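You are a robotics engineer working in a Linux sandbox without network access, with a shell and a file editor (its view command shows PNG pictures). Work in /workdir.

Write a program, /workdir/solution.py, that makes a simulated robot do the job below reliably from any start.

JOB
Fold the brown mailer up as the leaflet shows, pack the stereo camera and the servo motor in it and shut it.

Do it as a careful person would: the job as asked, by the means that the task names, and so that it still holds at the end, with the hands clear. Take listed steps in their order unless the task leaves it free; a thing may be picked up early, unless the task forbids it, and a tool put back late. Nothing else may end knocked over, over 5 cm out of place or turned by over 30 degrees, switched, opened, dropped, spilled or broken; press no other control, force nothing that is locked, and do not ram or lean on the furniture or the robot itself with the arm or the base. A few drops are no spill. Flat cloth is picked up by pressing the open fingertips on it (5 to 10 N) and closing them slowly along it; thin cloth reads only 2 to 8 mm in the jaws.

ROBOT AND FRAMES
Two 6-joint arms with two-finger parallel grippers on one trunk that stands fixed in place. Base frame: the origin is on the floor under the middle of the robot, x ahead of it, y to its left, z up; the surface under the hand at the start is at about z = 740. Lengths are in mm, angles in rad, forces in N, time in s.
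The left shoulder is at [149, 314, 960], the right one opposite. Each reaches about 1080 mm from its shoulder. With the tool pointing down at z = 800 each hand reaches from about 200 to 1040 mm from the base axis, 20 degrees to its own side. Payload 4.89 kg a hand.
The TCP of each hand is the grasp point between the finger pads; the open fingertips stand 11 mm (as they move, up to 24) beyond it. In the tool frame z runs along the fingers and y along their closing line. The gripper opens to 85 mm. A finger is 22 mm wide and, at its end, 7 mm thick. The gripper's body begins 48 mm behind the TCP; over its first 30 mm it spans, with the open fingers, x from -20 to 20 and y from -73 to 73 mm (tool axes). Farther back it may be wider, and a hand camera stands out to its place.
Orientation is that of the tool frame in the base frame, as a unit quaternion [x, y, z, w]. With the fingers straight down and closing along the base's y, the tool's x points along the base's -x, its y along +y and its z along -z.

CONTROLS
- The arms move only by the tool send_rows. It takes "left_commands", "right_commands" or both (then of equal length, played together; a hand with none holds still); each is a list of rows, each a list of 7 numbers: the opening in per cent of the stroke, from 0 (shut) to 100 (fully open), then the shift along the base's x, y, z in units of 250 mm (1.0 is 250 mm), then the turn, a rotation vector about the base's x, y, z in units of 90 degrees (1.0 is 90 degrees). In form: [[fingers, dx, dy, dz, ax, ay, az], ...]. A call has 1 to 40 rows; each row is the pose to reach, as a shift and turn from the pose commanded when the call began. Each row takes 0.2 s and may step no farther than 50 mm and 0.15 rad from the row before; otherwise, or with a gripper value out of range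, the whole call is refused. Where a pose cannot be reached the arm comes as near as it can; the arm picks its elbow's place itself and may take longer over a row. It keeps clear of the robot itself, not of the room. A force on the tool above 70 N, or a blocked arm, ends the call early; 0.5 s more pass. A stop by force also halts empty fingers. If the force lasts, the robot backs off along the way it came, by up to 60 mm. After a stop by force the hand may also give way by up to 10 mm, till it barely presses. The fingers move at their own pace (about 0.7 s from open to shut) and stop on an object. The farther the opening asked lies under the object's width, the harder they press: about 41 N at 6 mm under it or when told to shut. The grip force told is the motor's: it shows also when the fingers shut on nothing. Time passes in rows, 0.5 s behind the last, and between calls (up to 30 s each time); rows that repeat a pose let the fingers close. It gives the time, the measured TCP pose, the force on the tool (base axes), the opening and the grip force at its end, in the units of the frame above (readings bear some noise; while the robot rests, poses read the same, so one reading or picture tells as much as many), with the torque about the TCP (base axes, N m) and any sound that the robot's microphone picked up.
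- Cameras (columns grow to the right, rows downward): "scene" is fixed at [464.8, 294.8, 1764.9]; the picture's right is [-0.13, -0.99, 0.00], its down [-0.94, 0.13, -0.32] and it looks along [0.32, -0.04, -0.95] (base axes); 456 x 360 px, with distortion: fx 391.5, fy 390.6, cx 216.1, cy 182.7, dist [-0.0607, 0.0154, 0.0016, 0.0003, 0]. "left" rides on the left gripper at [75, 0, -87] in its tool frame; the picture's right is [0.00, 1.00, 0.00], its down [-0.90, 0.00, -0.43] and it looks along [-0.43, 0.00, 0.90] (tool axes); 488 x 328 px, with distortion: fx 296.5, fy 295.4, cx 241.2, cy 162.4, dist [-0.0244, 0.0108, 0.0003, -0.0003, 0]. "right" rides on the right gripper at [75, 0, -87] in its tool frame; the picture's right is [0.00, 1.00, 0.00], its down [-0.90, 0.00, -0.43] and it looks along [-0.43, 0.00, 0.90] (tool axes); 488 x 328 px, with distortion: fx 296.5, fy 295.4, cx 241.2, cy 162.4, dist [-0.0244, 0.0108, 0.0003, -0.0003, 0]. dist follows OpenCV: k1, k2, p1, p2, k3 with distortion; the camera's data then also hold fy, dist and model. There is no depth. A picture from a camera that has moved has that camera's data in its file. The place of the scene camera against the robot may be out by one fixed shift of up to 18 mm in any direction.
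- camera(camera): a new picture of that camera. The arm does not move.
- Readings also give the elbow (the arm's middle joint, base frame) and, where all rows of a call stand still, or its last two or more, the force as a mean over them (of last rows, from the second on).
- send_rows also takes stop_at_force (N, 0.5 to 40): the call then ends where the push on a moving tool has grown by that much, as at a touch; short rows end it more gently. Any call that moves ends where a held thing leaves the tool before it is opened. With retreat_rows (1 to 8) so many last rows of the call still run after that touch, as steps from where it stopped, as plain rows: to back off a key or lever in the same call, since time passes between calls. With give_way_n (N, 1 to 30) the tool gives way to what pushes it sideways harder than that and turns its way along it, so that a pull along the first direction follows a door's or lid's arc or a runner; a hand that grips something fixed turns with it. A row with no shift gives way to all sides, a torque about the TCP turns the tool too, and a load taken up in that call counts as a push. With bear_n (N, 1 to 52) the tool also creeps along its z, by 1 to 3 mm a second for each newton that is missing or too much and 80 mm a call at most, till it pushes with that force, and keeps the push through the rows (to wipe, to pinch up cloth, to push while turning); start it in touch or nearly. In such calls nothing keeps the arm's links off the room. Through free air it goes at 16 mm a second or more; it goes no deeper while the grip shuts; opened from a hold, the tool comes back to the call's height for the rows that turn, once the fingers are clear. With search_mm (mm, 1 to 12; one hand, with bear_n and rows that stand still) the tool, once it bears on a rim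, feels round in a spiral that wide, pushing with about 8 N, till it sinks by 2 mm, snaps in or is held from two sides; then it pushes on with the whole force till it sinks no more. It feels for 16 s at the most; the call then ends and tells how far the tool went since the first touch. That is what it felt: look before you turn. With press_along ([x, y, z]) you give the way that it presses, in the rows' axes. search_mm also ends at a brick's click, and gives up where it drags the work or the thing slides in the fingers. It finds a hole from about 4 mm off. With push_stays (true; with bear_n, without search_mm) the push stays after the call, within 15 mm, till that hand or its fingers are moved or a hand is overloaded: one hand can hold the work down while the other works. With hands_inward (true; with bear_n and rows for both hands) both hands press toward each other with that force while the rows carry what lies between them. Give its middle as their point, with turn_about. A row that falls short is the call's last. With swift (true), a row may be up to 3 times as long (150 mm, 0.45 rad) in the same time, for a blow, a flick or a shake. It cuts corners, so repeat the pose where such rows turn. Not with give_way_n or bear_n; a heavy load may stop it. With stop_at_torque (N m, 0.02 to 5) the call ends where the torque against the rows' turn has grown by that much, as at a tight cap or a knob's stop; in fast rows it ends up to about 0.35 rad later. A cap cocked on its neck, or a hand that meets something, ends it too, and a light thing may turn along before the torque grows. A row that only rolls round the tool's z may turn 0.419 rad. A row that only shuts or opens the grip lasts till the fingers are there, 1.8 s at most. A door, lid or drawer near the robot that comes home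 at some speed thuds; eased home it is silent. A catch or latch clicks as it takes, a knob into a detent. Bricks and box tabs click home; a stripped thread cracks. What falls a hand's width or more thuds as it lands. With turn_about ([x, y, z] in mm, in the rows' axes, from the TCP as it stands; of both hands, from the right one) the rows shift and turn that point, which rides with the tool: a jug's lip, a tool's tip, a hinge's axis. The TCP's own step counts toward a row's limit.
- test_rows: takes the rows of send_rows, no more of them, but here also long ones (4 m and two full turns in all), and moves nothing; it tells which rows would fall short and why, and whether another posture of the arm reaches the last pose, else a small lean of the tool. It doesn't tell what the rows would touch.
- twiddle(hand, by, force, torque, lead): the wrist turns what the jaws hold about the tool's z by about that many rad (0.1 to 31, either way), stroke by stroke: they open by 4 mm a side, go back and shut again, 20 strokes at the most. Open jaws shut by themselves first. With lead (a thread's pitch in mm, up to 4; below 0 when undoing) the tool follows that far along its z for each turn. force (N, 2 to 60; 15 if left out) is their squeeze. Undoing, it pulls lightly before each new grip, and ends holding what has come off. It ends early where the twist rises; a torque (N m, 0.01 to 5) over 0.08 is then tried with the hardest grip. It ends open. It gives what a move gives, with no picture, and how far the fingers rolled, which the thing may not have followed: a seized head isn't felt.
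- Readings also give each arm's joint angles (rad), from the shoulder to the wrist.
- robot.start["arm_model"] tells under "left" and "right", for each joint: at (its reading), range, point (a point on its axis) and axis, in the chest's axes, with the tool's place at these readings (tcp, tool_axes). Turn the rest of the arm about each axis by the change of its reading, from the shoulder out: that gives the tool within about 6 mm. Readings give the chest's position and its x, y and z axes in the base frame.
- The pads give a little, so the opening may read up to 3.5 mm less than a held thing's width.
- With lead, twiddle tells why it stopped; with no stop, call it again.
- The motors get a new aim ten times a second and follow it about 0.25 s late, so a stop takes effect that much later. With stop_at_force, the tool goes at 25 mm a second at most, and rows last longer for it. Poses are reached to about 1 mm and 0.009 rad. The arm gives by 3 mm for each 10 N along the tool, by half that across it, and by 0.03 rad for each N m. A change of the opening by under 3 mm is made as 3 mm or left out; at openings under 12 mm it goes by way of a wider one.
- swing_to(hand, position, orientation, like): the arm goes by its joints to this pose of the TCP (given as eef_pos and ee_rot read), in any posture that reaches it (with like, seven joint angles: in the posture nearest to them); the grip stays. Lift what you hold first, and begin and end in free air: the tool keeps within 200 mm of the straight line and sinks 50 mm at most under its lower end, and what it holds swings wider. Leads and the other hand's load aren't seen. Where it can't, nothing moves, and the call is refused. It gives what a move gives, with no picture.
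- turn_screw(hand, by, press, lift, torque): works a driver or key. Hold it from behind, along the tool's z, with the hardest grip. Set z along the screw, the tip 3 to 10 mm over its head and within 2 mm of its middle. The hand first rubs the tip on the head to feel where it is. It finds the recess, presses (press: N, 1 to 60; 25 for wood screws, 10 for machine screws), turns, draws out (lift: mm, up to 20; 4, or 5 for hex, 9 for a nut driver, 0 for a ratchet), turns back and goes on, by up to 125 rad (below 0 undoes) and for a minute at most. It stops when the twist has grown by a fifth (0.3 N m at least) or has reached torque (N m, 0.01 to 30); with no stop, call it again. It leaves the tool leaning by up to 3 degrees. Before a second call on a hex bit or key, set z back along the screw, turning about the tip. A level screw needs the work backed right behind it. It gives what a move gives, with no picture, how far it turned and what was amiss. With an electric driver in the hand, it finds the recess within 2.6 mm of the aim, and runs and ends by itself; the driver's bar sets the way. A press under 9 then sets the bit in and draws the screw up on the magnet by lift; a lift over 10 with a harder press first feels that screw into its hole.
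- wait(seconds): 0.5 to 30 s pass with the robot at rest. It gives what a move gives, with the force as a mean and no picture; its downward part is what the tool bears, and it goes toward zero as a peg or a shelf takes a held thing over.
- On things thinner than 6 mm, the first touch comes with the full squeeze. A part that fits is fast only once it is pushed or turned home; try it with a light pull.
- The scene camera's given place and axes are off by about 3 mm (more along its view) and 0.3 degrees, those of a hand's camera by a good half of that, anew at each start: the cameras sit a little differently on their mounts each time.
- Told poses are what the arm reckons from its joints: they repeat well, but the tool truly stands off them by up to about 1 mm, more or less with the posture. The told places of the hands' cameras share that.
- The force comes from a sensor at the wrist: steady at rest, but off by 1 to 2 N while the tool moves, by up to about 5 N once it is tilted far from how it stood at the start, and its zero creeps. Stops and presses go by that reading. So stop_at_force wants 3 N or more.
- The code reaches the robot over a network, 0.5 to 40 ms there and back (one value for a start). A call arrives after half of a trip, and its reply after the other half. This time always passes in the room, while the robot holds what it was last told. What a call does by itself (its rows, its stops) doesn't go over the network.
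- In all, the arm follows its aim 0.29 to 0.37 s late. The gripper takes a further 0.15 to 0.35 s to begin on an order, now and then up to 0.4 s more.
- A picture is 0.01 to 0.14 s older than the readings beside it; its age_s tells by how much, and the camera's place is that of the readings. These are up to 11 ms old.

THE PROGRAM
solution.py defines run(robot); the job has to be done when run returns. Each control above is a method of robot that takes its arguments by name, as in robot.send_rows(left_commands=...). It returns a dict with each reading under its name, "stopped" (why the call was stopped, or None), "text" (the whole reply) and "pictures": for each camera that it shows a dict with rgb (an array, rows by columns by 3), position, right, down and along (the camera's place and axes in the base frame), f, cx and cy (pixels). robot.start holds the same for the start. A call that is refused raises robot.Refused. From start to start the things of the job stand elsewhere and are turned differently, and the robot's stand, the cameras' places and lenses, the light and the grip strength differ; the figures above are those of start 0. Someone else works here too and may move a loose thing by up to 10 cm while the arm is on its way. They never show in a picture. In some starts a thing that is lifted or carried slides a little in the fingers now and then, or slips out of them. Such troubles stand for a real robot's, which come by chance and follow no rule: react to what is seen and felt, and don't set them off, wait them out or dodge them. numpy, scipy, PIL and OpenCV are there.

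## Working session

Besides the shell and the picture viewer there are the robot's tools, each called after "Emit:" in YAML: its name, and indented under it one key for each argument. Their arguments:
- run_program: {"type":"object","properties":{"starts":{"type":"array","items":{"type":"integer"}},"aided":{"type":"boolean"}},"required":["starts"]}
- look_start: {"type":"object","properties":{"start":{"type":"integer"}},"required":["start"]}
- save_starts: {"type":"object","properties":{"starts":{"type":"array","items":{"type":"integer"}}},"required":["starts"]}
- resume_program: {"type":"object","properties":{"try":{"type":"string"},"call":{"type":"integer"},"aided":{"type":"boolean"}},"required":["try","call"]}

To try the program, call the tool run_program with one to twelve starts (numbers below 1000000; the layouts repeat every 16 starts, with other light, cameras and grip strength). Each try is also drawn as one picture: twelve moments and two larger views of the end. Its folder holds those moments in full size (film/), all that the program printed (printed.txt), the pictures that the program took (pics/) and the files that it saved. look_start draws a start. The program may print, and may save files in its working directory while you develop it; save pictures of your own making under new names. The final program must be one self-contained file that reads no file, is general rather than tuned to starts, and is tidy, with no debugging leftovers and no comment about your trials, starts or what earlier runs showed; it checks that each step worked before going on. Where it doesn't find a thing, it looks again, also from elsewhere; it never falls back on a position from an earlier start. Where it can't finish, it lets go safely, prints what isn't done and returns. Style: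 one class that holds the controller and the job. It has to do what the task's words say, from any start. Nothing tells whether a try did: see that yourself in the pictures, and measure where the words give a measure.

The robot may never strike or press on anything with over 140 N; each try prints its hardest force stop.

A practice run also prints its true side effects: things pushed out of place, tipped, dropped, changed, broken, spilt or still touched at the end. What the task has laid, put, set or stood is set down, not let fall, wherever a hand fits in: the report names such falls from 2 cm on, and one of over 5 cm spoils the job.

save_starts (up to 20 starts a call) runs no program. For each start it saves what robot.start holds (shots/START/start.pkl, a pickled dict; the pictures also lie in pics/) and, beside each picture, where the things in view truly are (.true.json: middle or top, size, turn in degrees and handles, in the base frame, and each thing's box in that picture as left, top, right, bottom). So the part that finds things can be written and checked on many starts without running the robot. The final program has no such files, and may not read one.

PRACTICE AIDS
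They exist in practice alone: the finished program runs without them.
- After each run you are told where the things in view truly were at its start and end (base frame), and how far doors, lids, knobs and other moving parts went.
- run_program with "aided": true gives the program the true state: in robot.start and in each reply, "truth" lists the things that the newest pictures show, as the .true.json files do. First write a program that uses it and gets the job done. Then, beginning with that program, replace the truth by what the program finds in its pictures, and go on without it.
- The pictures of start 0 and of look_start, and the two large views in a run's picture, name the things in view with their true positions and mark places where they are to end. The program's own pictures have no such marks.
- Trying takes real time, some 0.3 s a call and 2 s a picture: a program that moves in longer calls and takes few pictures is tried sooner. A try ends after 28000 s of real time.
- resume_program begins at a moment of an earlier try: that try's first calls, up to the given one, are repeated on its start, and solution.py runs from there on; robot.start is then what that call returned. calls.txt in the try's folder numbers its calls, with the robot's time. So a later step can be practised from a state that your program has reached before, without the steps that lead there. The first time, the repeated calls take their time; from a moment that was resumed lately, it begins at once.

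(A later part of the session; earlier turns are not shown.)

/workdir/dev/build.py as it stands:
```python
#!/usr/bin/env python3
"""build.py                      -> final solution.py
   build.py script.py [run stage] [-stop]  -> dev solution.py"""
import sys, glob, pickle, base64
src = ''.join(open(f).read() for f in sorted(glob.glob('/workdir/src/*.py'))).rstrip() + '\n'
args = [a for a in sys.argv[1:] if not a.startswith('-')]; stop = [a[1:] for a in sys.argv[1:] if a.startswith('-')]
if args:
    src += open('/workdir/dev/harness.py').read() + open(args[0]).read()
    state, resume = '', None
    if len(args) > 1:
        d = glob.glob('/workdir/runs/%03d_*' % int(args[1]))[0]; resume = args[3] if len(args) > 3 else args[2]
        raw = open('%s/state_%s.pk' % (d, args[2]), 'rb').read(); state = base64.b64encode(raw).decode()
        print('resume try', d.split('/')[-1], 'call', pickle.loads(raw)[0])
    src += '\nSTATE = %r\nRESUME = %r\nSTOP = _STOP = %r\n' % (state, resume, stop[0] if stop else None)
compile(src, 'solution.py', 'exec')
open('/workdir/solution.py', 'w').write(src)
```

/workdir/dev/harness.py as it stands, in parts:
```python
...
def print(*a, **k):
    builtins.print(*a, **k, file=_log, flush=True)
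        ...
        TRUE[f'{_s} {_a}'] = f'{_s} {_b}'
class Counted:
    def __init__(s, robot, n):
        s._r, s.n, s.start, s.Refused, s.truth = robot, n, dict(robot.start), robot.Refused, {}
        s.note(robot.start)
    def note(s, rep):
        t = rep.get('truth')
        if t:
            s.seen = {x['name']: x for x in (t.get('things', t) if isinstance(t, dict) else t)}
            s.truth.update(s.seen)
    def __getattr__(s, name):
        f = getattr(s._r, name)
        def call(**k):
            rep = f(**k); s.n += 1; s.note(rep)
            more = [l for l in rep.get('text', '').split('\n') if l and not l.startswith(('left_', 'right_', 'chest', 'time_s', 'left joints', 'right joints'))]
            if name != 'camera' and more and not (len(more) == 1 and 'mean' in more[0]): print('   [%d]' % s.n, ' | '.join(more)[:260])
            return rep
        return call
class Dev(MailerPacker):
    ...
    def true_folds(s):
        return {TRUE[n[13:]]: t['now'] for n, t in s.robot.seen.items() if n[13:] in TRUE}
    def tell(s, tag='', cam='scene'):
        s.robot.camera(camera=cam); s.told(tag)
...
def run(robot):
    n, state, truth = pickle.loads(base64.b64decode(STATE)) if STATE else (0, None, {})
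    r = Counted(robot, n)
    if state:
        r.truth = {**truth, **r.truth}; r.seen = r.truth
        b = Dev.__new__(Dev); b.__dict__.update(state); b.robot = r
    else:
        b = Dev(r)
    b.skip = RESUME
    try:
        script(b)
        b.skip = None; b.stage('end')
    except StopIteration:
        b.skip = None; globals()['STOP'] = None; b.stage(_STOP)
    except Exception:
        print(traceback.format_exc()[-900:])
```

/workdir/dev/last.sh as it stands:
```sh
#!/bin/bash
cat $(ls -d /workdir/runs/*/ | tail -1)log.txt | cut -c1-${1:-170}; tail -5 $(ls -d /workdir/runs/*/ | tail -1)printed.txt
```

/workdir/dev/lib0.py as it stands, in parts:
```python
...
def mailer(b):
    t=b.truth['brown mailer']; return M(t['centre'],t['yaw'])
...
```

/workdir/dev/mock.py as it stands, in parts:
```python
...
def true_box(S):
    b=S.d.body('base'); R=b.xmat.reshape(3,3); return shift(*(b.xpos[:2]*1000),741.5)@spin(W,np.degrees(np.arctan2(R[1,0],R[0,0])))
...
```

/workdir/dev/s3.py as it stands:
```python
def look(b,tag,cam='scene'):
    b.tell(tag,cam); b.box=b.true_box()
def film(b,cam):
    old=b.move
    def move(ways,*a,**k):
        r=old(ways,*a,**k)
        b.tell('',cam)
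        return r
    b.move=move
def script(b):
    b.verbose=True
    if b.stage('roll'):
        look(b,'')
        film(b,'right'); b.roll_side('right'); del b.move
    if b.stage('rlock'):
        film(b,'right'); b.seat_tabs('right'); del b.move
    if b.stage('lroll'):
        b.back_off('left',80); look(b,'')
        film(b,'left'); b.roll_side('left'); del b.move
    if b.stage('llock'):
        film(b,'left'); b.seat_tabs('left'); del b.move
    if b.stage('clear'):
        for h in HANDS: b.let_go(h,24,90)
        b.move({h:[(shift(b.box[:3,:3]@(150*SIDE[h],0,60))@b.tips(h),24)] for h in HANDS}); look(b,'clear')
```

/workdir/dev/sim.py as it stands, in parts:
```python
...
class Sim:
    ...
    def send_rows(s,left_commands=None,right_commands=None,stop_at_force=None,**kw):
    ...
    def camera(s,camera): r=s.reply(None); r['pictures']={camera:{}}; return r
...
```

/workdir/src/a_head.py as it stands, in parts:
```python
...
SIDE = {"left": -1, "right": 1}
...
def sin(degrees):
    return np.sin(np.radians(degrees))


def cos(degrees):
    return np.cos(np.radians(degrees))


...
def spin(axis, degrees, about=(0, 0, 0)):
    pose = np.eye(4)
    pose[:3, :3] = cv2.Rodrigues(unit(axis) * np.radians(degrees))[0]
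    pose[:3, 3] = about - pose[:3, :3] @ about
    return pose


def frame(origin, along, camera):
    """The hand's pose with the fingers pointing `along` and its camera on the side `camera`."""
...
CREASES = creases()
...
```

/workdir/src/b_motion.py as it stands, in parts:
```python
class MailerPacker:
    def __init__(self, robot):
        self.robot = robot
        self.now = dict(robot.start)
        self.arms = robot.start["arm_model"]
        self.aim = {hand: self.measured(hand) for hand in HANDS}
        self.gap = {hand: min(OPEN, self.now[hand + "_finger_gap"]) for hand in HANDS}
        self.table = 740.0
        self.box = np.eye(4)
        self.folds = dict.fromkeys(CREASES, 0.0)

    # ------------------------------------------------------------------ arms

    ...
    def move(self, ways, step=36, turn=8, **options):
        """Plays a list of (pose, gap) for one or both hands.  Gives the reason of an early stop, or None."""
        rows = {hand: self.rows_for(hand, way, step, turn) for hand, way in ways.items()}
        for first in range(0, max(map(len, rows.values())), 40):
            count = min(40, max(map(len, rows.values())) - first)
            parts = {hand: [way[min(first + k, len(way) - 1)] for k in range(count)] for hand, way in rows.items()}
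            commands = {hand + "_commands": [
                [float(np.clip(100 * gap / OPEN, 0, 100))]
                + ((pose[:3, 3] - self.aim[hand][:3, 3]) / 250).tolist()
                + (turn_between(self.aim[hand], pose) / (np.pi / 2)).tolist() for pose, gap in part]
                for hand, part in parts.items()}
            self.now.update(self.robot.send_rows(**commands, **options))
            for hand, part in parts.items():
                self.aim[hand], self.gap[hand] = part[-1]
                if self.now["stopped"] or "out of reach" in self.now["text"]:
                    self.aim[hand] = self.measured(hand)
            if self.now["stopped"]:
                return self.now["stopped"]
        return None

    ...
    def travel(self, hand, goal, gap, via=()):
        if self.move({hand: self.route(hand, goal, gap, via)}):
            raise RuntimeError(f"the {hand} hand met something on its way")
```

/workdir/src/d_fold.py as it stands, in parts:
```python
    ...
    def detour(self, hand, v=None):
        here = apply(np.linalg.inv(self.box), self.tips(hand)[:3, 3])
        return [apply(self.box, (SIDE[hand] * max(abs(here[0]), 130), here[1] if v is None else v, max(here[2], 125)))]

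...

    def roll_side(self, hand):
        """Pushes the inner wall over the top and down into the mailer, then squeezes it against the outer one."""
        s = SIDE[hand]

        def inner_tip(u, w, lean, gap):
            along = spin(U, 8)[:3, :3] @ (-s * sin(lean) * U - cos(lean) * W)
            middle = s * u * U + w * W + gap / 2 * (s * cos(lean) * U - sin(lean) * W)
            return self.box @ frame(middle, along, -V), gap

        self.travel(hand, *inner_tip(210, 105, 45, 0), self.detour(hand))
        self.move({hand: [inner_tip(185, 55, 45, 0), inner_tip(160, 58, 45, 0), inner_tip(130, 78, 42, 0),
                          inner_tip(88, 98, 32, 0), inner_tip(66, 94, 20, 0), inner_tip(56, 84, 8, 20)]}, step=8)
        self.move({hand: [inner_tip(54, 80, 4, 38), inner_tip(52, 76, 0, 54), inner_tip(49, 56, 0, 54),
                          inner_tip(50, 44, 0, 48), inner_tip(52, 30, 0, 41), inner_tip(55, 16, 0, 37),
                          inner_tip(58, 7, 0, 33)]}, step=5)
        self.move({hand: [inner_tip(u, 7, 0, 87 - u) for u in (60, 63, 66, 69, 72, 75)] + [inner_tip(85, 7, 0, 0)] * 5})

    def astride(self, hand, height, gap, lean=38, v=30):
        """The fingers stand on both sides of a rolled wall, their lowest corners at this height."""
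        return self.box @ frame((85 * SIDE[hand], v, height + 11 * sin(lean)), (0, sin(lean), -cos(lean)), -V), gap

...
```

View /workdir/pics/m.png

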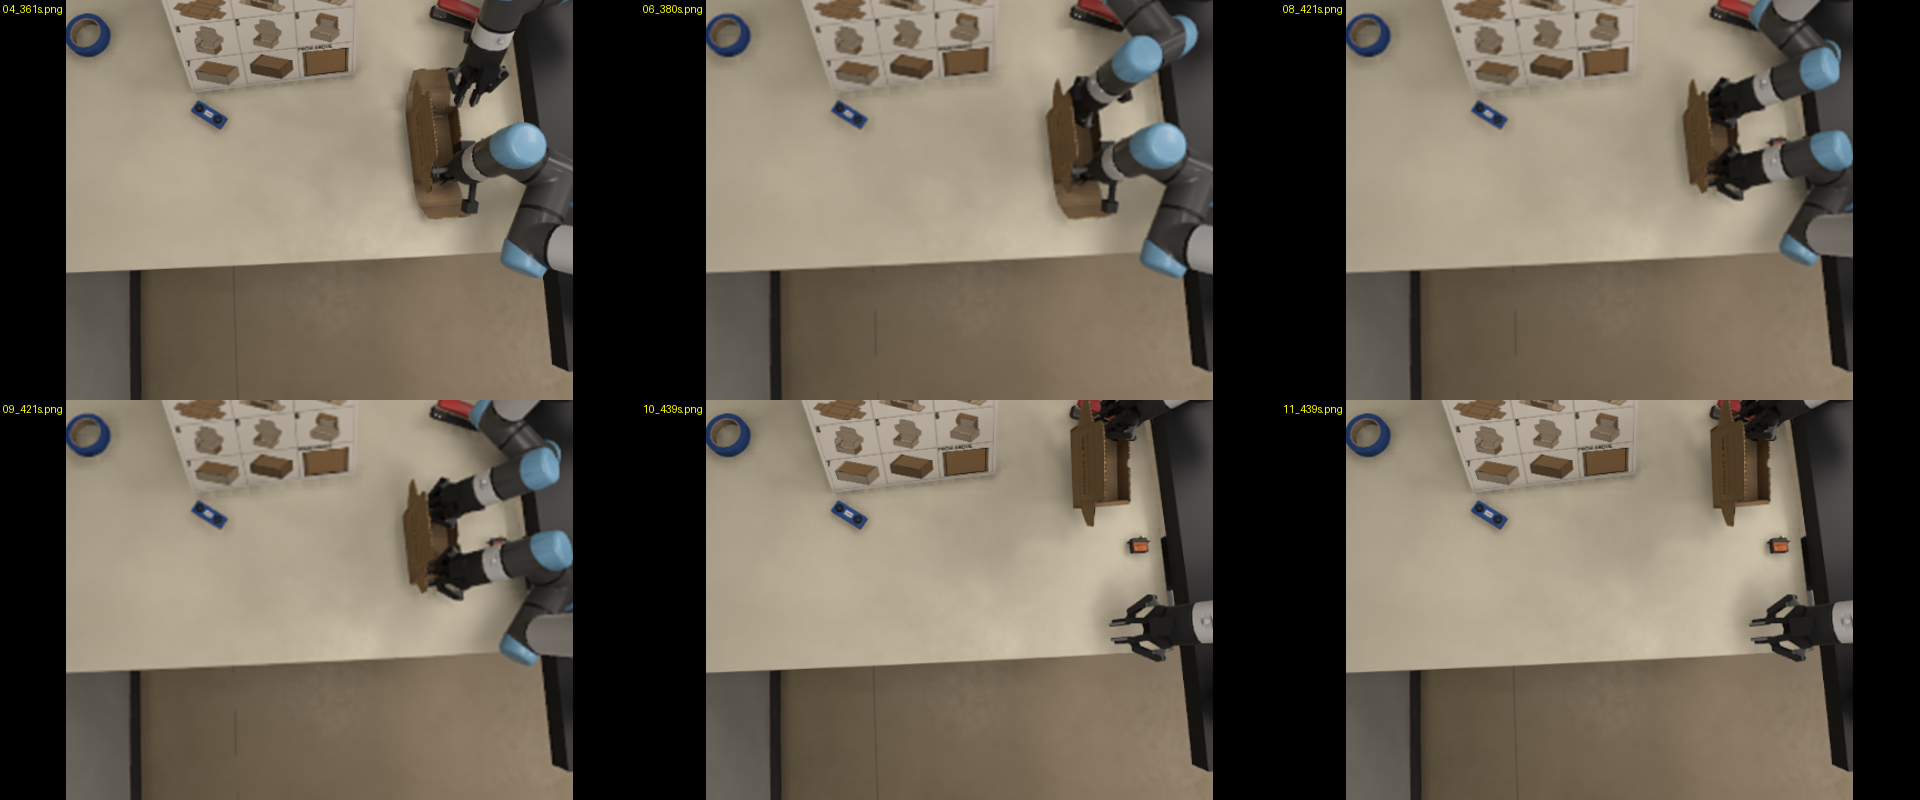

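```bash
cd /workdir && python - <<'E'
s=open('src/d_fold.py').read()
i=s.index('    def roll_side(')
s=s[:i]+'''    def astride(self, hand, u, w, gap, tilt=38, lean=0):
        """The jaws across a side wall, with the lowest corner of the inner pad at u and w."""
        s = SIDE[hand]
        along = spin(U, tilt)[:3, :3] @ (-s * sin(lean) * U - cos(lean) * W)
        corner = np.array([s * u, 0.8 * (tilt - 8), w + 11 * sin(tilt)])
        return self.box @ frame(corner + gap / 2 * (s * cos(lean) * U - sin(lean) * W), along, -V), gap

    def roll_side(self, hand):
        """Pushes the inner wall over the top and down into the mailer."""
        self.travel(hand, *self.astride(hand, 210, 104, 0, 8, 45), self.detour(hand))
        self.move({hand: [self.astride(hand, u, w, gap, 8, lean) for u, w, gap, lean in (
            (185, 54, 0, 45), (160, 57, 0, 45), (130, 77, 0, 42), (88, 97, 0, 32), (66, 93, 0, 20), (56, 83, 20, 8))]}, step=8)
        self.move({hand: [self.astride(hand, *place) for place in (
            (54, 79, 38, 8, 4), (52, 75, 54, 10), (49, 55, 54, 20), (50, 43, 48, 27), (52, 29, 41, 34), (55, 17, 37), (58, 10, 33))]}, 5, 4)

    def seat_tabs(self, hand):
        """Squeezes the rolled wall together.  The inner pad then keeps the tabs over their slots while the palm
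        presses the wall's top down until both click.  The hand ends up holding the mailer by this wall."""
        clicks = self.clicks
        self.move({hand: [self.astride(hand, u, 10, 87 - u) for u in (60, 63, 66, 69, 72, 75)]})
        for out, deep in ((81.5, -6), (83, -9), (84.5, -11)):
            self.move({hand: [self.astride(hand, 85, 10, 0)] * 5 + [self.astride(hand, out - 1, 10, 15)] * 4
                       + [self.astride(hand, out, 8, 15)] + [self.astride(hand, out, deep, 15)] * 4}, step=2)
            self.move({hand: [self.astride(hand, 79.5, 10, 15)]}, step=4)
            if self.clicks >= clicks + 2:
                self.move({hand: [self.astride(hand, 85, 9, 0)] * 5 + [self.astride(hand, 85, 6, 0)]})
                return
        raise RuntimeError(f"the tabs of the {hand} side wall aren't in their slots")
'''
open('src/d_fold.py','w').write(s)
s=open('src/b_motion.py').read()
s=s.replace('''        self.folds = dict.fromkeys(CREASES, 0.0)
''','''        self.folds = dict.fromkeys(CREASES, 0.0)
        self.clicks = 0
''')
s=s.replace('''            self.now.update(self.robot.send_rows(**commands, **options))
''','''            self.now.update(self.robot.send_rows(**commands, **options))
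            self.clicks += self.now["text"].count("click")
''')
open('src/b_motion.py','w').write(s)
s=open('dev/harness.py').read()
s=s.replace("b = Dev.__new__(Dev); b.__dict__.update(state); b.robot = r","b = Dev.__new__(Dev); b.__dict__.update(DEFAULTS); b.__dict__.update(state); b.robot = r")
s=s.replace("class Counted:","DEFAULTS = {'clicks': 0}\nclass Counted:")
open('dev/harness.py','w').write(s)
s=open('dev/s3.py').read()
s=s.replace("150*SIDE[h],0,60","120*SIDE[h],40,60")
open('dev/s3.py','w').write(s)
E
python dev/build.py dev/s3.py 33 roll
```

```text
resume try 033_start11 call 155
```

Emit:
resume_program:
  try: "033_start11"
  call: 155
  aided: true

```text
start 11: the program ran to its end; ended at 447 s after 49 calls; force stops 0; side effects: none; picture: runs/036_start11/film.png
truly, at the start (base frame, mm): brown mailer middle [726.0, 93.0, 741.0], turned -52.0 degrees; stereo camera middle [968.0, -101.0, 750.0], turned -35.0 degrees; brown mailer inside top [730.0, 95.0, 743.0], turned -52.0 degrees; servo motor middle [513.0, 191.0, 749.0], turned 97.0 degrees; brown mailer left inner wall middle [613.0, 236.0, 741.0], turned to 0.0 degrees (shut 90.0, open 0.0); brown mailer left wall top middle [633.0, 211.0, 741.0], turned to 0.0 degrees (shut 90.0, open 0.0); mailer leaflet middle [787.0, -260.0, 873.0], turned 180.0 degrees; stapler arm middle [309.0, -340.0, 781.0], turned to -0.0 degrees (shut 0.0, open 9.0); brown mailer left outer wall middle [653.0, 185.0, 741.0], turned to -0.0 degrees (shut 90.0, open 0.0); brown mailer left front ear middle [595.0, 127.0, 741.0], turned to -0.0 degrees (shut 90.0, open 0.0); brown mailer left back ear middle [723.0, 229.0, 741.0], turned to 0.0 degrees (shut 90.0, open 0.0); stapler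 middle [310.0, -340.0, 756.0], turned 160.0 degrees; brown mailer right front ear middle [730.0, -44.0, 741.0], turned to -0.0 degrees (shut 90.0, open 0.0); brown mailer left lid wing middle [795.0, 273.0, 741.0], turned to 0.0 degrees (shut 90.0, open 0.0); brown mailer front wall middle [661.0, 41.0, 741.0], turned to 0.0 degrees (shut 90.0, open 0.0); wiring chart middle [790.0, -466.0, 880.0], turned 0.0 degrees
truly, at the end (base frame, mm): brown mailer middle [414.0, 11.0, 741.0], turned -88.0 degrees; stereo camera middle [968.0, -101.0, 750.0], turned -35.0 degrees; servo motor middle [245.0, 10.0, 749.0], turned 180.0 degrees; brown mailer left lid wing middle [468.0, 112.0, 853.0], turned to -1.4 degrees (shut 90.0, open 0.0); brown mailer right lid wing middle [475.0, -85.0, 853.0], turned to -0.1 degrees (shut 90.0, open 0.0); brown mailer left wall top middle [411.0, 97.0, 801.0], turned to 87.6 degrees (shut 90.0, open 0.0); brown mailer right wall top middle [417.0, -74.0, 801.0], turned to 89.8 degrees (shut 90.0, open 0.0); brown mailer left outer wall middle [411.0, 100.0, 771.0], turned to 89.5 degrees (shut 90.0, open 0.0); brown mailer right outer wall middle [417.0, -77.0, 771.0], turned to 89.5 degrees (shut 90.0, open 0.0); brown mailer left inner wall middle [411.0, 93.0, 772.0], turned to 91.7 degrees (shut 90.0, open 0.0); brown mailer left front ear middle [380.0, 95.0, 770.0], turned to 89.5 degrees (shut 90.0, open 0.0); brown mailer right inner wall middle [417.0, -70.0, 772.0], turned to 89.5 degrees (shut 90.0, open 0.0); brown mailer tuck flap middle [474.0, 14.0, 931.0], turned to -0.0 degrees (shut 90.0, open 0.0); stapler arm middle [309.0, -340.0, 781.0], turned to -0.0 degrees (shut 0.0, open 9.0); brown mailer lid middle [471.0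, 13.0, 853.0], turned to -1.2 degrees (shut 90.0, open 0.0); stapler middle [310.0, -340.0, 756.0], turned 160.0 degrees
truly, parts that move: brown mailer left inner wall turns from 90 (shut) to 0 (open) degrees: 0 at the start, 0 to 138.7 on the way, 91.7 at the end; brown mailer left wall top turns from 90 (shut) to 0 (open) degrees: 0 at the start, 0 to 90.2 on the way, 87.6 at the end; stapler arm turns from 0 (shut) to 9 (open) degrees: -0 at the start, -0 to -0 on the way, -0 at the end; brown mailer left outer wall turns from 90 (shut) to 0 (open) degrees: -0 at the start, -0 to 90.5 on the way, 89.5 at the end; brown mailer left front ear turns from 90 (shut) to 0 (open) degrees: -0 at the start, -0 to 90 on the way, 89.5 at the end; brown mailer left back ear turns from 90 (shut) to 0 (open) degrees: 0 at the start, 0 to 90 on the way, 89.5 at the end; brown mailer right front ear turns from 90 (shut) to 0 (open) degrees: -0 at the start, -0 to 90.1 on the way, 89.5 at the end; brown mailer left lid wing turns from 90 (shut) to 0 (open) degrees: 0 at the start, -1.9 to 0 on the way, -1.4 at the end
```

```bash
cd /workdir && dev/last.sh
```

```text
== roll call 155 t 361
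  T  b91 f87 lbe84 lfe76 li32 lo21 l-3 rfe81 ri24 | d [0. 1.] 2 z741 tilt0  L[-1. -1. 15.] g12.9/0
   m157 [210.   -0.  105.5] R[1. 1. 1.] g0.0/21 L[-0. -2. 15.] g12.9/0
  T  b91 f87 lbe84 lfe76 li32 lo21 l-3 ri24 | d [-0.  0.] 0 z742 tilt0  L[-0. -2. 15.] g12.9/0 R[1. 1. 1.] g0.0/21
   m159 [65.9 -0.  83.1] R[1. 0. 2.] g19.9/0 L[ 2. -2. 14.] g12.9/0
  T  lbe84 lfe76 li32 lo21 l-3 rfe90 ri50 ro90 rt12 | d [0. 1.] 0 z741 tilt0  L[ 2. -2. 14.] g12.9/0 R[1. 0. 2.] g19.9/0
   m161 [74.5 24.  16.8] R[-2.  2. 24.] g33.6/1 L[ 1. -1. 13.] g12.9/0
  T  b91 lbe84 lfe76 li32 lo21 rfe89 ri138 ro90 rt9 | d [0. 1.] 0 z741 tilt0  L[ 1. -1. 13.] g12.9/0 R[-2.  2. 24.] g33.6/1
== rlock call 162 t 377
   m163 [81.  24.  16.8] R[2. 1. 3.] g14.3/8 L[-0. -1. 13.] g12.9/0
  T  b91 lbe84 lfe76 li32 lo21 rfe90 ri125 ro90 rt47 | d [0. 1.] 0 z741 tilt0  L[-0. -1. 13.] g12.9/0 R[2. 1. 3.] g14.3/8
   m165 [89.  24.   0.8] R[-3. -2. 26.] g15.1/1 L[ 1. -1. 13.] g12.9/0
  T  b91 lbe85 lfe76 li32 lo21 rfe89 ri109 ro89 rt70 | d [0. 1.] 0 z741 tilt0  L[ 1. -1. 13.] g12.9/0 R[-3. -2. 26.] g15.1/1
   m167 [87.  24.  16.8] R[-1.  0.  0.] g15.1/0 L[-0. -1. 13.] g12.9/0
  T  b91 lbe85 lfe76 li32 lo21 rfe89 ri116 ro90 rt61 | d [0. 1.] 0 z742 tilt0  L[-0. -1. 13.] g12.9/0
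   m169 [90.5 24.  -2.2] R[-7. -1. 34.] g15.7/2 L[ 2. -1. 12.] g12.9/0
  T  b91 lbe85 lfe76 li32 lo21 rfe89 ri109 ro89 rt70 | d [0. 1.] 0 z741 tilt0  L[ 2. -1. 12.] g12.9/0 R[-7. -1. 34.] g15.7/2
   m171 [87.  24.  16.8] R[-2. -0.  0.] g15.1/0 L[ 1. -1. 13.] g12.9/0
  T  b91 lbe85 lfe76 li32 lo21 rfe89 ri114 ro90 rt63 | d [0. 1.] 0 z742 tilt0  L[ 1. -1. 13.] g12.9/0 R[-2. -0.  0.] g15.1/0
   [173] heard: click, click
   m173 [92.  24.  -4.2] R[-8. -1. 34.] g15.1/0 L[ 3. -1. 12.] g12.9/0
  T  b91 lbe84 lfe76 li32 lo21 rfe89 ri88 ro89 rt92 | d [1. 1.] 0 z741 tilt0  L[ 3. -1. 12.] g12.9/0 R[-8. -1. 34.] g15.1/0
   m175 [87.  24.  16.8] R[-0. -0. -0.] g15.1/0 L[ 1. -1. 13.] g12.9/0
  T  b91 lbe84 lfe76 li32 lo20 rfe89 ri88 ro89 rt91 | d [1. 1.] 0 z742 tilt0  L[ 1. -1. 13.] g12.9/0
   m177 [85.  24.  12.8] R[ 2. -1.  7.] g9.5/26 L[ 1. -1. 12.] g12.9/0
  T  b91 lbe84 lfe76 li32 lo20 rfe89 ri89 ro89 rt91 | d [1. 1.] 0 z741 tilt0  L[ 1. -1. 12.] g12.9/0 R[ 2. -1.  7.] g9.5/26
== lroll call 178 t 403
   m179 [-88.2  -4.7 117.9] L[ 0. -0. -0.] g12.9/0 R[ 1. -1.  5.] g9.5/26
  T  b91 f88 lbe83 lfe76 rfe89 ri89 ro89 rt91 | d [0.1 2. ] 0 z741 tilt0  R[ 1. -1.  5.] g9.5/26
   m181 [-210.     0.   105.5] L[ 2. -3. -2.] g0.0/21 R[ 0. -1.  5.] g9.5/26
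  T  b91 f88 li32 lo20 rbe89 rfe89 ri89 ro89 rt91 | d [0. 0.] 0 z741 tilt0  L[ 2. -3. -2.] g0.0/21 R[ 0. -1.  5.] g9.5/26
   m183 [-65.9   0.   83.1] L[ 0. -0.  1.] g19.9/0 R[-0.  1.  5.] g9.5/26
  T  lbe89 lfe88 li62 lo85 lt9 rbe89 rfe89 ri89 ro89 rt91 | d [-0. -1.] 0 z742 tilt0  R[-0.  1.  5.] g9.5/26
   m185 [-74.5  24.   16.8] L[ 3. -3. 25.] g33.3/1 R[-1.  2.  4.] g9.5/26
  T  b88 f86 lbe89 lfe89 li138 lo90 lt9 rfe89 ri89 ro89 rt91 | d [0. 0.] 0 z741 tilt0  L[ 3. -3. 25.] g33.3/1 R[-1.  2.  4.] g9.5/26
== llock call 186 t 419
   m187 [-81.   24.   16.8] L[ 2. -0.  4.] g14.8/6 R[ 3. -0.  6.] g9.5/26
  T  b88 f86 lbe90 lfe90 li125 lo90 lt47 rfe89 ri89 ro89 rt91 | d [ 1. -0.] 0 z742 tilt0  L[ 2. -0.  4.] g14.8/6 R[ 3. -0.  6.] g9.5/26
   m189 [-89.   24.    0.8] L[ 5. -0. 29.] g15.1/0 R[-3.  2.  5.] g9.5/26
  T  b88 f87 lbe89 lfe89 li107 lo89 lt70 rfe89 ri89 ro89 rt91 | d [-1.  0.] 0 z741 tilt0  L[ 5. -0. 29.] g15.1/0 R[-3.  2.  5.] g9.5/26
   m191 [-87.   24.   16.8] L[ 4. -1. -0.] g15.1/1 R[-1.  2.  6.] g9.5/26
  T  b88 f87 lbe89 lfe89 li114 lo90 lt61 rfe89 ri89 ro89 rt91 | d [-1.  0.] 0 z742 tilt0  L[ 4. -1. -0.] g15.1/1 R[-1.  2.  6.] g9.5/26
   [193] heard: click, click
   m193 [-90.5  24.   -2.2] L[ 5. -2. 31.] g15.1/0 R[-2.  3.  4.] g9.5/26
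  T  b88 f88 lbe89 lfe89 li90 lo89 lt90 rfe89 ri89 ro89 rt91 | d [-1.  0.] 0 z741 tilt0  L[ 5. -2. 31.] g15.1/0 R[-2.  3.  4.] g9.5/26
   m195 [-87.   24.   16.8] L[ 3. -0. -0.] g15.1/0 R[-1.  3.  5.] g9.5/26
  T  b88 f88 lbe89 lfe89 li90 lo89 lt89 rfe89 ri89 ro89 rt91 | d [-1. -1.] 0 z742 tilt0  L[ 3. -0. -0.] g15.1/0 R[-1.  3.  5.] g9.5/26
   m197 [-85.   24.   12.8] L[-2. -1. 10.] g9.5/26 R[0. 2. 3.] g9.5/26
  T  b88 f88 lbe89 lfe89 li91 lo90 lt88 rfe89 ri89 ro89 rt91 | d [-0. -1.] 0 z741 tilt0  L[-2. -1. 10.] g9.5/26 R[0. 2. 3.] g9.5/26
== clear call 198 t 438
   m199 [-85.   24.   12.8] L[ 3. -1. -0.] g24.4/0 R[-0.  1.  5.] g9.5/26
   m200 [-85.  -31.4  83.7] L[ 3. -0. -0.] g24.4/0 R[0. 3. 4.] g9.5/26
   m201 [84.9 22.  12.8] R[0. 1. 0.] g24.4/0 L[ 3. -0. -0.] g24.4/0
   m202 [ 84.9 -33.4  83.7] R[-1.  0. -0.] g24.4/0 L[ 3. -0. -0.] g24.4/0
   m203 [-205.     8.6  143.7] [204.9   6.6 143.7] L[ 3. -1.  0.] g24.4/0 R[-1. -0.  0.] g24.4/0
  T clear lfe89 li91 lo89 lt87 rfe89 ri89 ro89 rt89 | d [-0. -1.] 0 z741 tilt0  L[ 3. -1.  0.] g24.4/0
== end call 204 t 447
```

```bash
cd /workdir && python - <<'E'
s=open('src/d_fold.py').read()
s=s.replace("(52, 29, 41, 34), (55, 17, 37), (58, 10, 33))]}, 5, 4)","(52, 29, 41, 34), (55, 20, 37), (58, 15, 33))]}, 5, 4)")
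i=s.index('        clicks = self.clicks')
s=s[:i]+'''        clicks = self.clicks
        self.move({hand: [self.astride(hand, u, 15 - (u - 60) / 5, 87 - u) for u in (60, 63, 66, 69, 72, 75)]})
        for out, deep in ((82, -7), (83.5, -9), (85, -11)):
            self.move({hand: [self.astride(hand, 85, 11, 0)] * 5 + [self.astride(hand, 78, 11, 21)] * 3
                       + [self.astride(hand, out, w, 21, 38, -5) for w in (10, 8, deep, deep, deep, deep)]}, step=2)
            self.move({hand: [self.astride(hand, 77, 11, 21)]}, step=4)
            if self.clicks >= clicks + 2:
                self.move({hand: [self.astride(hand, 85, 9, 0)] * 5 + [self.astride(hand, 85, 6, 0)]})
                return
        raise RuntimeError(f"the tabs of the {hand} side wall aren't in their slots")
'''
open('src/d_fold.py','w').write(s)
s=open('dev/s3.py').read()
s=s.replace("""        r=old(ways,*a,**k)
        b.tell('',cam)
""","""        r=old(ways,*a,**k)
        b.robot.camera(camera=cam); f=b.true_folds(); print('     ',[f.get(cam+' '+n) for n in ('outer','top','inner')],(np.linalg.inv(b.box)@b.true_box())[:2,3])
""")
open('dev/s3.py','w').write(s)
E
python dev/build.py dev/s3.py 33 roll
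```

```text
resume try 033_start11 call 155
```

Emit:
resume_program:
  try: "033_start11"
  call: 155
  aided: true

```text
start 11: the program ran to its end; ended at 447 s after 49 calls; force stops 0; side effects: none; picture: runs/037_start11/film.png
truly, at the start (base frame, mm): brown mailer middle [726.0, 93.0, 741.0], turned -52.0 degrees; stereo camera middle [968.0, -101.0, 750.0], turned -35.0 degrees; brown mailer inside top [730.0, 95.0, 743.0], turned -52.0 degrees; servo motor middle [513.0, 191.0, 749.0], turned 97.0 degrees; brown mailer left inner wall middle [613.0, 236.0, 741.0], turned to 0.0 degrees (shut 90.0, open 0.0); brown mailer left wall top middle [633.0, 211.0, 741.0], turned to 0.0 degrees (shut 90.0, open 0.0); mailer leaflet middle [787.0, -260.0, 873.0], turned 180.0 degrees; stapler arm middle [309.0, -340.0, 781.0], turned to -0.0 degrees (shut 0.0, open 9.0); brown mailer left outer wall middle [653.0, 185.0, 741.0], turned to -0.0 degrees (shut 90.0, open 0.0); brown mailer left front ear middle [595.0, 127.0, 741.0], turned to -0.0 degrees (shut 90.0, open 0.0); brown mailer left back ear middle [723.0, 229.0, 741.0], turned to 0.0 degrees (shut 90.0, open 0.0); stapler middle [310.0, -340.0, 756.0], turned 160.0 degrees; brown mailer right front ear middle [730.0, -44.0, 741.0], turned to -0.0 degrees (shut 90.0, open 0.0); brown mailer left lid wing middle [795.0, 273.0, 741.0], turned to 0.0 degrees (shut 90.0, open 0.0); brown mailer front wall middle [661.0, 41.0, 741.0], turned to 0.0 degrees (shut 90.0, open 0.0); wiring chart middle [790.0, -466.0, 880.0], turned 0.0 degrees
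truly, at the end (base frame, mm): brown mailer middle [413.0, 11.0, 741.0], turned -88.0 degrees; stereo camera middle [968.0, -101.0, 750.0], turned -35.0 degrees; servo motor middle [245.0, 10.0, 749.0], turned 180.0 degrees; brown mailer left lid wing middle [467.0, 112.0, 853.0], turned to -1.4 degrees (shut 90.0, open 0.0); brown mailer right lid wing middle [474.0, -85.0, 853.0], turned to 0.1 degrees (shut 90.0, open 0.0); brown mailer left wall top middle [410.0, 96.0, 801.0], turned to 89.5 degrees (shut 90.0, open 0.0); brown mailer right wall top middle [416.0, -74.0, 801.0], turned to 88.8 degrees (shut 90.0, open 0.0); brown mailer left outer wall middle [410.0, 100.0, 771.0], turned to 89.5 degrees (shut 90.0, open 0.0); brown mailer right outer wall middle [416.0, -77.0, 771.0], turned to 89.5 degrees (shut 90.0, open 0.0); brown mailer left inner wall middle [410.0, 93.0, 772.0], turned to 89.9 degrees (shut 90.0, open 0.0); brown mailer left front ear middle [380.0, 95.0, 770.0], turned to 89.5 degrees (shut 90.0, open 0.0); brown mailer right inner wall middle [416.0, -70.0, 772.0], turned to 90.5 degrees (shut 90.0, open 0.0); brown mailer tuck flap middle [473.0, 13.0, 931.0], turned to -0.0 degrees (shut 90.0, open 0.0); stapler arm middle [309.0, -340.0, 781.0], turned to -0.0 degrees (shut 0.0, open 9.0); brown mailer lid middle [470.0, 13.0, 853.0], turned to -1.2 degrees (shut 90.0, open 0.0); stapler middle [310.0, -340.0, 756.0], turned 160.0 degrees
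truly, parts that move: brown mailer left inner wall turns from 90 (shut) to 0 (open) degrees: 0 at the start, 0 to 138.5 on the way, 89.9 at the end; brown mailer left wall top turns from 90 (shut) to 0 (open) degrees: 0 at the start, 0 to 91.9 on the way, 89.5 at the end; stapler arm turns from 0 (shut) to 9 (open) degrees: -0 at the start, -0 to -0 on the way, -0 at the end; brown mailer left outer wall turns from 90 (shut) to 0 (open) degrees: -0 at the start, -0 to 90.5 on the way, 89.5 at the end; brown mailer left front ear turns from 90 (shut) to 0 (open) degrees: -0 at the start, -0 to 90 on the way, 89.5 at the end; brown mailer left back ear turns from 90 (shut) to 0 (open) degrees: 0 at the start, 0 to 90 on the way, 89.5 at the end; brown mailer right front ear turns from 90 (shut) to 0 (open) degrees: -0 at the start, -0 to 90.2 on the way, 89.5 at the end; brown mailer left lid wing turns from 90 (shut) to 0 (open) degrees: 0 at the start, -1.9 to 0 on the way, -1.4 at the end
```

```bash
cd /workdir && dev/last.sh 110
```

```text
== roll call 155 t 361
  T  b91 f87 lbe84 lfe76 li32 lo21 l-3 rfe81 ri24 | d [0. 1.] 2 z741 tilt0  L[-1. -1. 15.] g12.9/0
   m157 [210.   -0.  105.5] R[1. 1. 0.] g0.0/21 L[ 0. -2. 14.] g12.9/0
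      [None, 1.3, 24.1] [-0.  0.]
   m159 [65.9 -0.  83.1] R[1. 1. 2.] g19.9/0 L[ 2. -2. 14.] g12.9/0
      [90.4, 13.1, 49.9] [0. 1.]
   m161 [74.5 24.  21.8] R[-1.  1. 12.] g33.6/1 L[ 1. -1. 13.] g12.9/0
      [89.9, 9.1, 138.3] [0. 1.]
== rlock call 162 t 376
   m163 [81.  24.  18.8] R[ 0. -0.  5.] g16.5/13 L[ 1. -1. 13.] g12.9/0
      [90.5, 40.0, 129.2] [0. 1.]
   m165 [92.5 24.   0.7] R[-6. -2. 29.] g21.6/1 L[ 2. -1. 13.] g12.9/0
      [89.9, 70.4, 109.1] [0. 1.]
   m167 [87.5 24.  17.8] R[-2.  0. -0.] g21.6/0 L[ 0. -2. 14.] g12.9/0
      [90.0, 59.6, 114.9] [0. 1.]
   m169 [94.  24.  -1.3] R[-5. -2. 35.] g21.6/2 L[ 3. -1. 12.] g12.9/0
      [89.9, 70.7, 109.3] [1. 1.]
   m171 [87.5 24.  17.8] R[-2. -1.  1.] g21.3/0 L[ 1. -1. 13.] g12.9/0
      [90.0, 60.6, 114.2] [1. 1.]
   [173] heard: click, click
   m173 [95.5 24.  -3.3] R[-8. -2. 33.] g22.1/2 L[ 4. -1. 12.] g12.9/0
      [89.6, 91.2, 89.2] [1. 1.]
   m175 [87.5 24.  17.8] R[-1.  0.  0.] g21.3/0 L[ 1. -1. 12.] g12.9/0
      [89.5, 90.3, 89.0] [1. 1.]
   m177 [85.  24.  12.8] R[ 3. -0.  4.] g9.5/26 L[ 1. -1. 12.] g12.9/0
      [90.0, 90.3, 90.3] [1. 1.]
== lroll call 178 t 403
   m179 [-88.2  -4.7 117.9] L[ 0. -0. -1.] g12.9/0 R[0. 1. 4.] g9.5/26
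  T  b91 f88 lbe83 lfe75 rfe89 ri90 ro89 rt90 | d [0. 1.] 0 z742 tilt0  R[0. 1. 4.] g9.5/26
   m181 [-210.     0.   105.5] L[ 1. -3. -2.] g0.0/21 R[0. 0. 5.] g9.5/26
      [20.0, 1.3, 32.7] [0. 0.]
   m183 [-65.9   0.   83.1] L[0. 0. 1.] g19.9/0 R[-0. -0.  6.] g9.5/26
      [84.3, 10.0, 63.7] [0. 0.]
   m185 [-74.5  24.   21.8] L[ 4. -3. 11.] g33.3/1 R[ 0. -0.  5.] g9.5/26
      [90.0, 9.3, 138.5] [0. 0.]
== llock call 186 t 419
   m187 [-81.   24.   18.8] L[-1. -4.  8.] g16.5/13 R[0. 2. 6.] g9.5/26
      [90.5, 40.7, 128.8] [0. 0.]
   m189 [-92.5  24.    0.7] L[ 7. -0. 30.] g21.3/0 R[-4. -0.  5.] g9.5/26
      [89.9, 69.4, 109.4] [-1.  0.]
   m191 [-87.5  24.   17.8] L[ 4. -1. -0.] g21.6/1 R[-2. -1.  5.] g9.5/26
      [89.9, 58.7, 114.9] [-1.  0.]
   [193] heard: click, click
   m193 [-94.   24.   -1.3] L[ 7. -1. 30.] g21.3/0 R[-4.  1.  5.] g9.5/26
      [89.6, 91.9, 88.6] [-1. -1.]
   m195 [-87.5  24.   17.8] L[ 3. -0. -0.] g21.3/0 R[-1.  0.  4.] g9.5/26
      [89.5, 90.7, 88.6] [-1. -1.]
   m197 [-85.   24.   12.8] L[2. 0. 7.] g9.5/26 R[ 1. -0.  5.] g9.5/26
      [89.9, 90.7, 89.8] [-0. -1.]
== clear call 198 t 438
   m199 [-85.   24.   12.8] L[ 3. -0. -0.] g24.4/0 R[-0.  1.  6.] g9.5/26
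   m200 [-85.  -31.4  83.7] L[ 3.  0. -1.] g24.4/0 R[0. 0. 4.] g9.5/26
   m201 [85.  23.  12.8] R[-0.  1.  0.] g24.4/0 L[ 3. -0. -0.] g24.4/0
   m202 [ 85.  -32.4  83.7] R[-1.  0.  0.] g24.4/0 L[ 3. -0. -0.] g24.4/0
   m203 [-205.     8.6  143.7] [205.    7.6 143.7] L[ 3. -1. -0.] g24.4/0 R[-0.  1.  0.] g24.4/0
  T clear lfe89 li89 lo89 lt89 rfe89 ri90 ro89 rt88 | d [-0. -1.] 0 z741 tilt0  L[ 3. -1. -0.] g24.4/0
== end call 204 t 447
```

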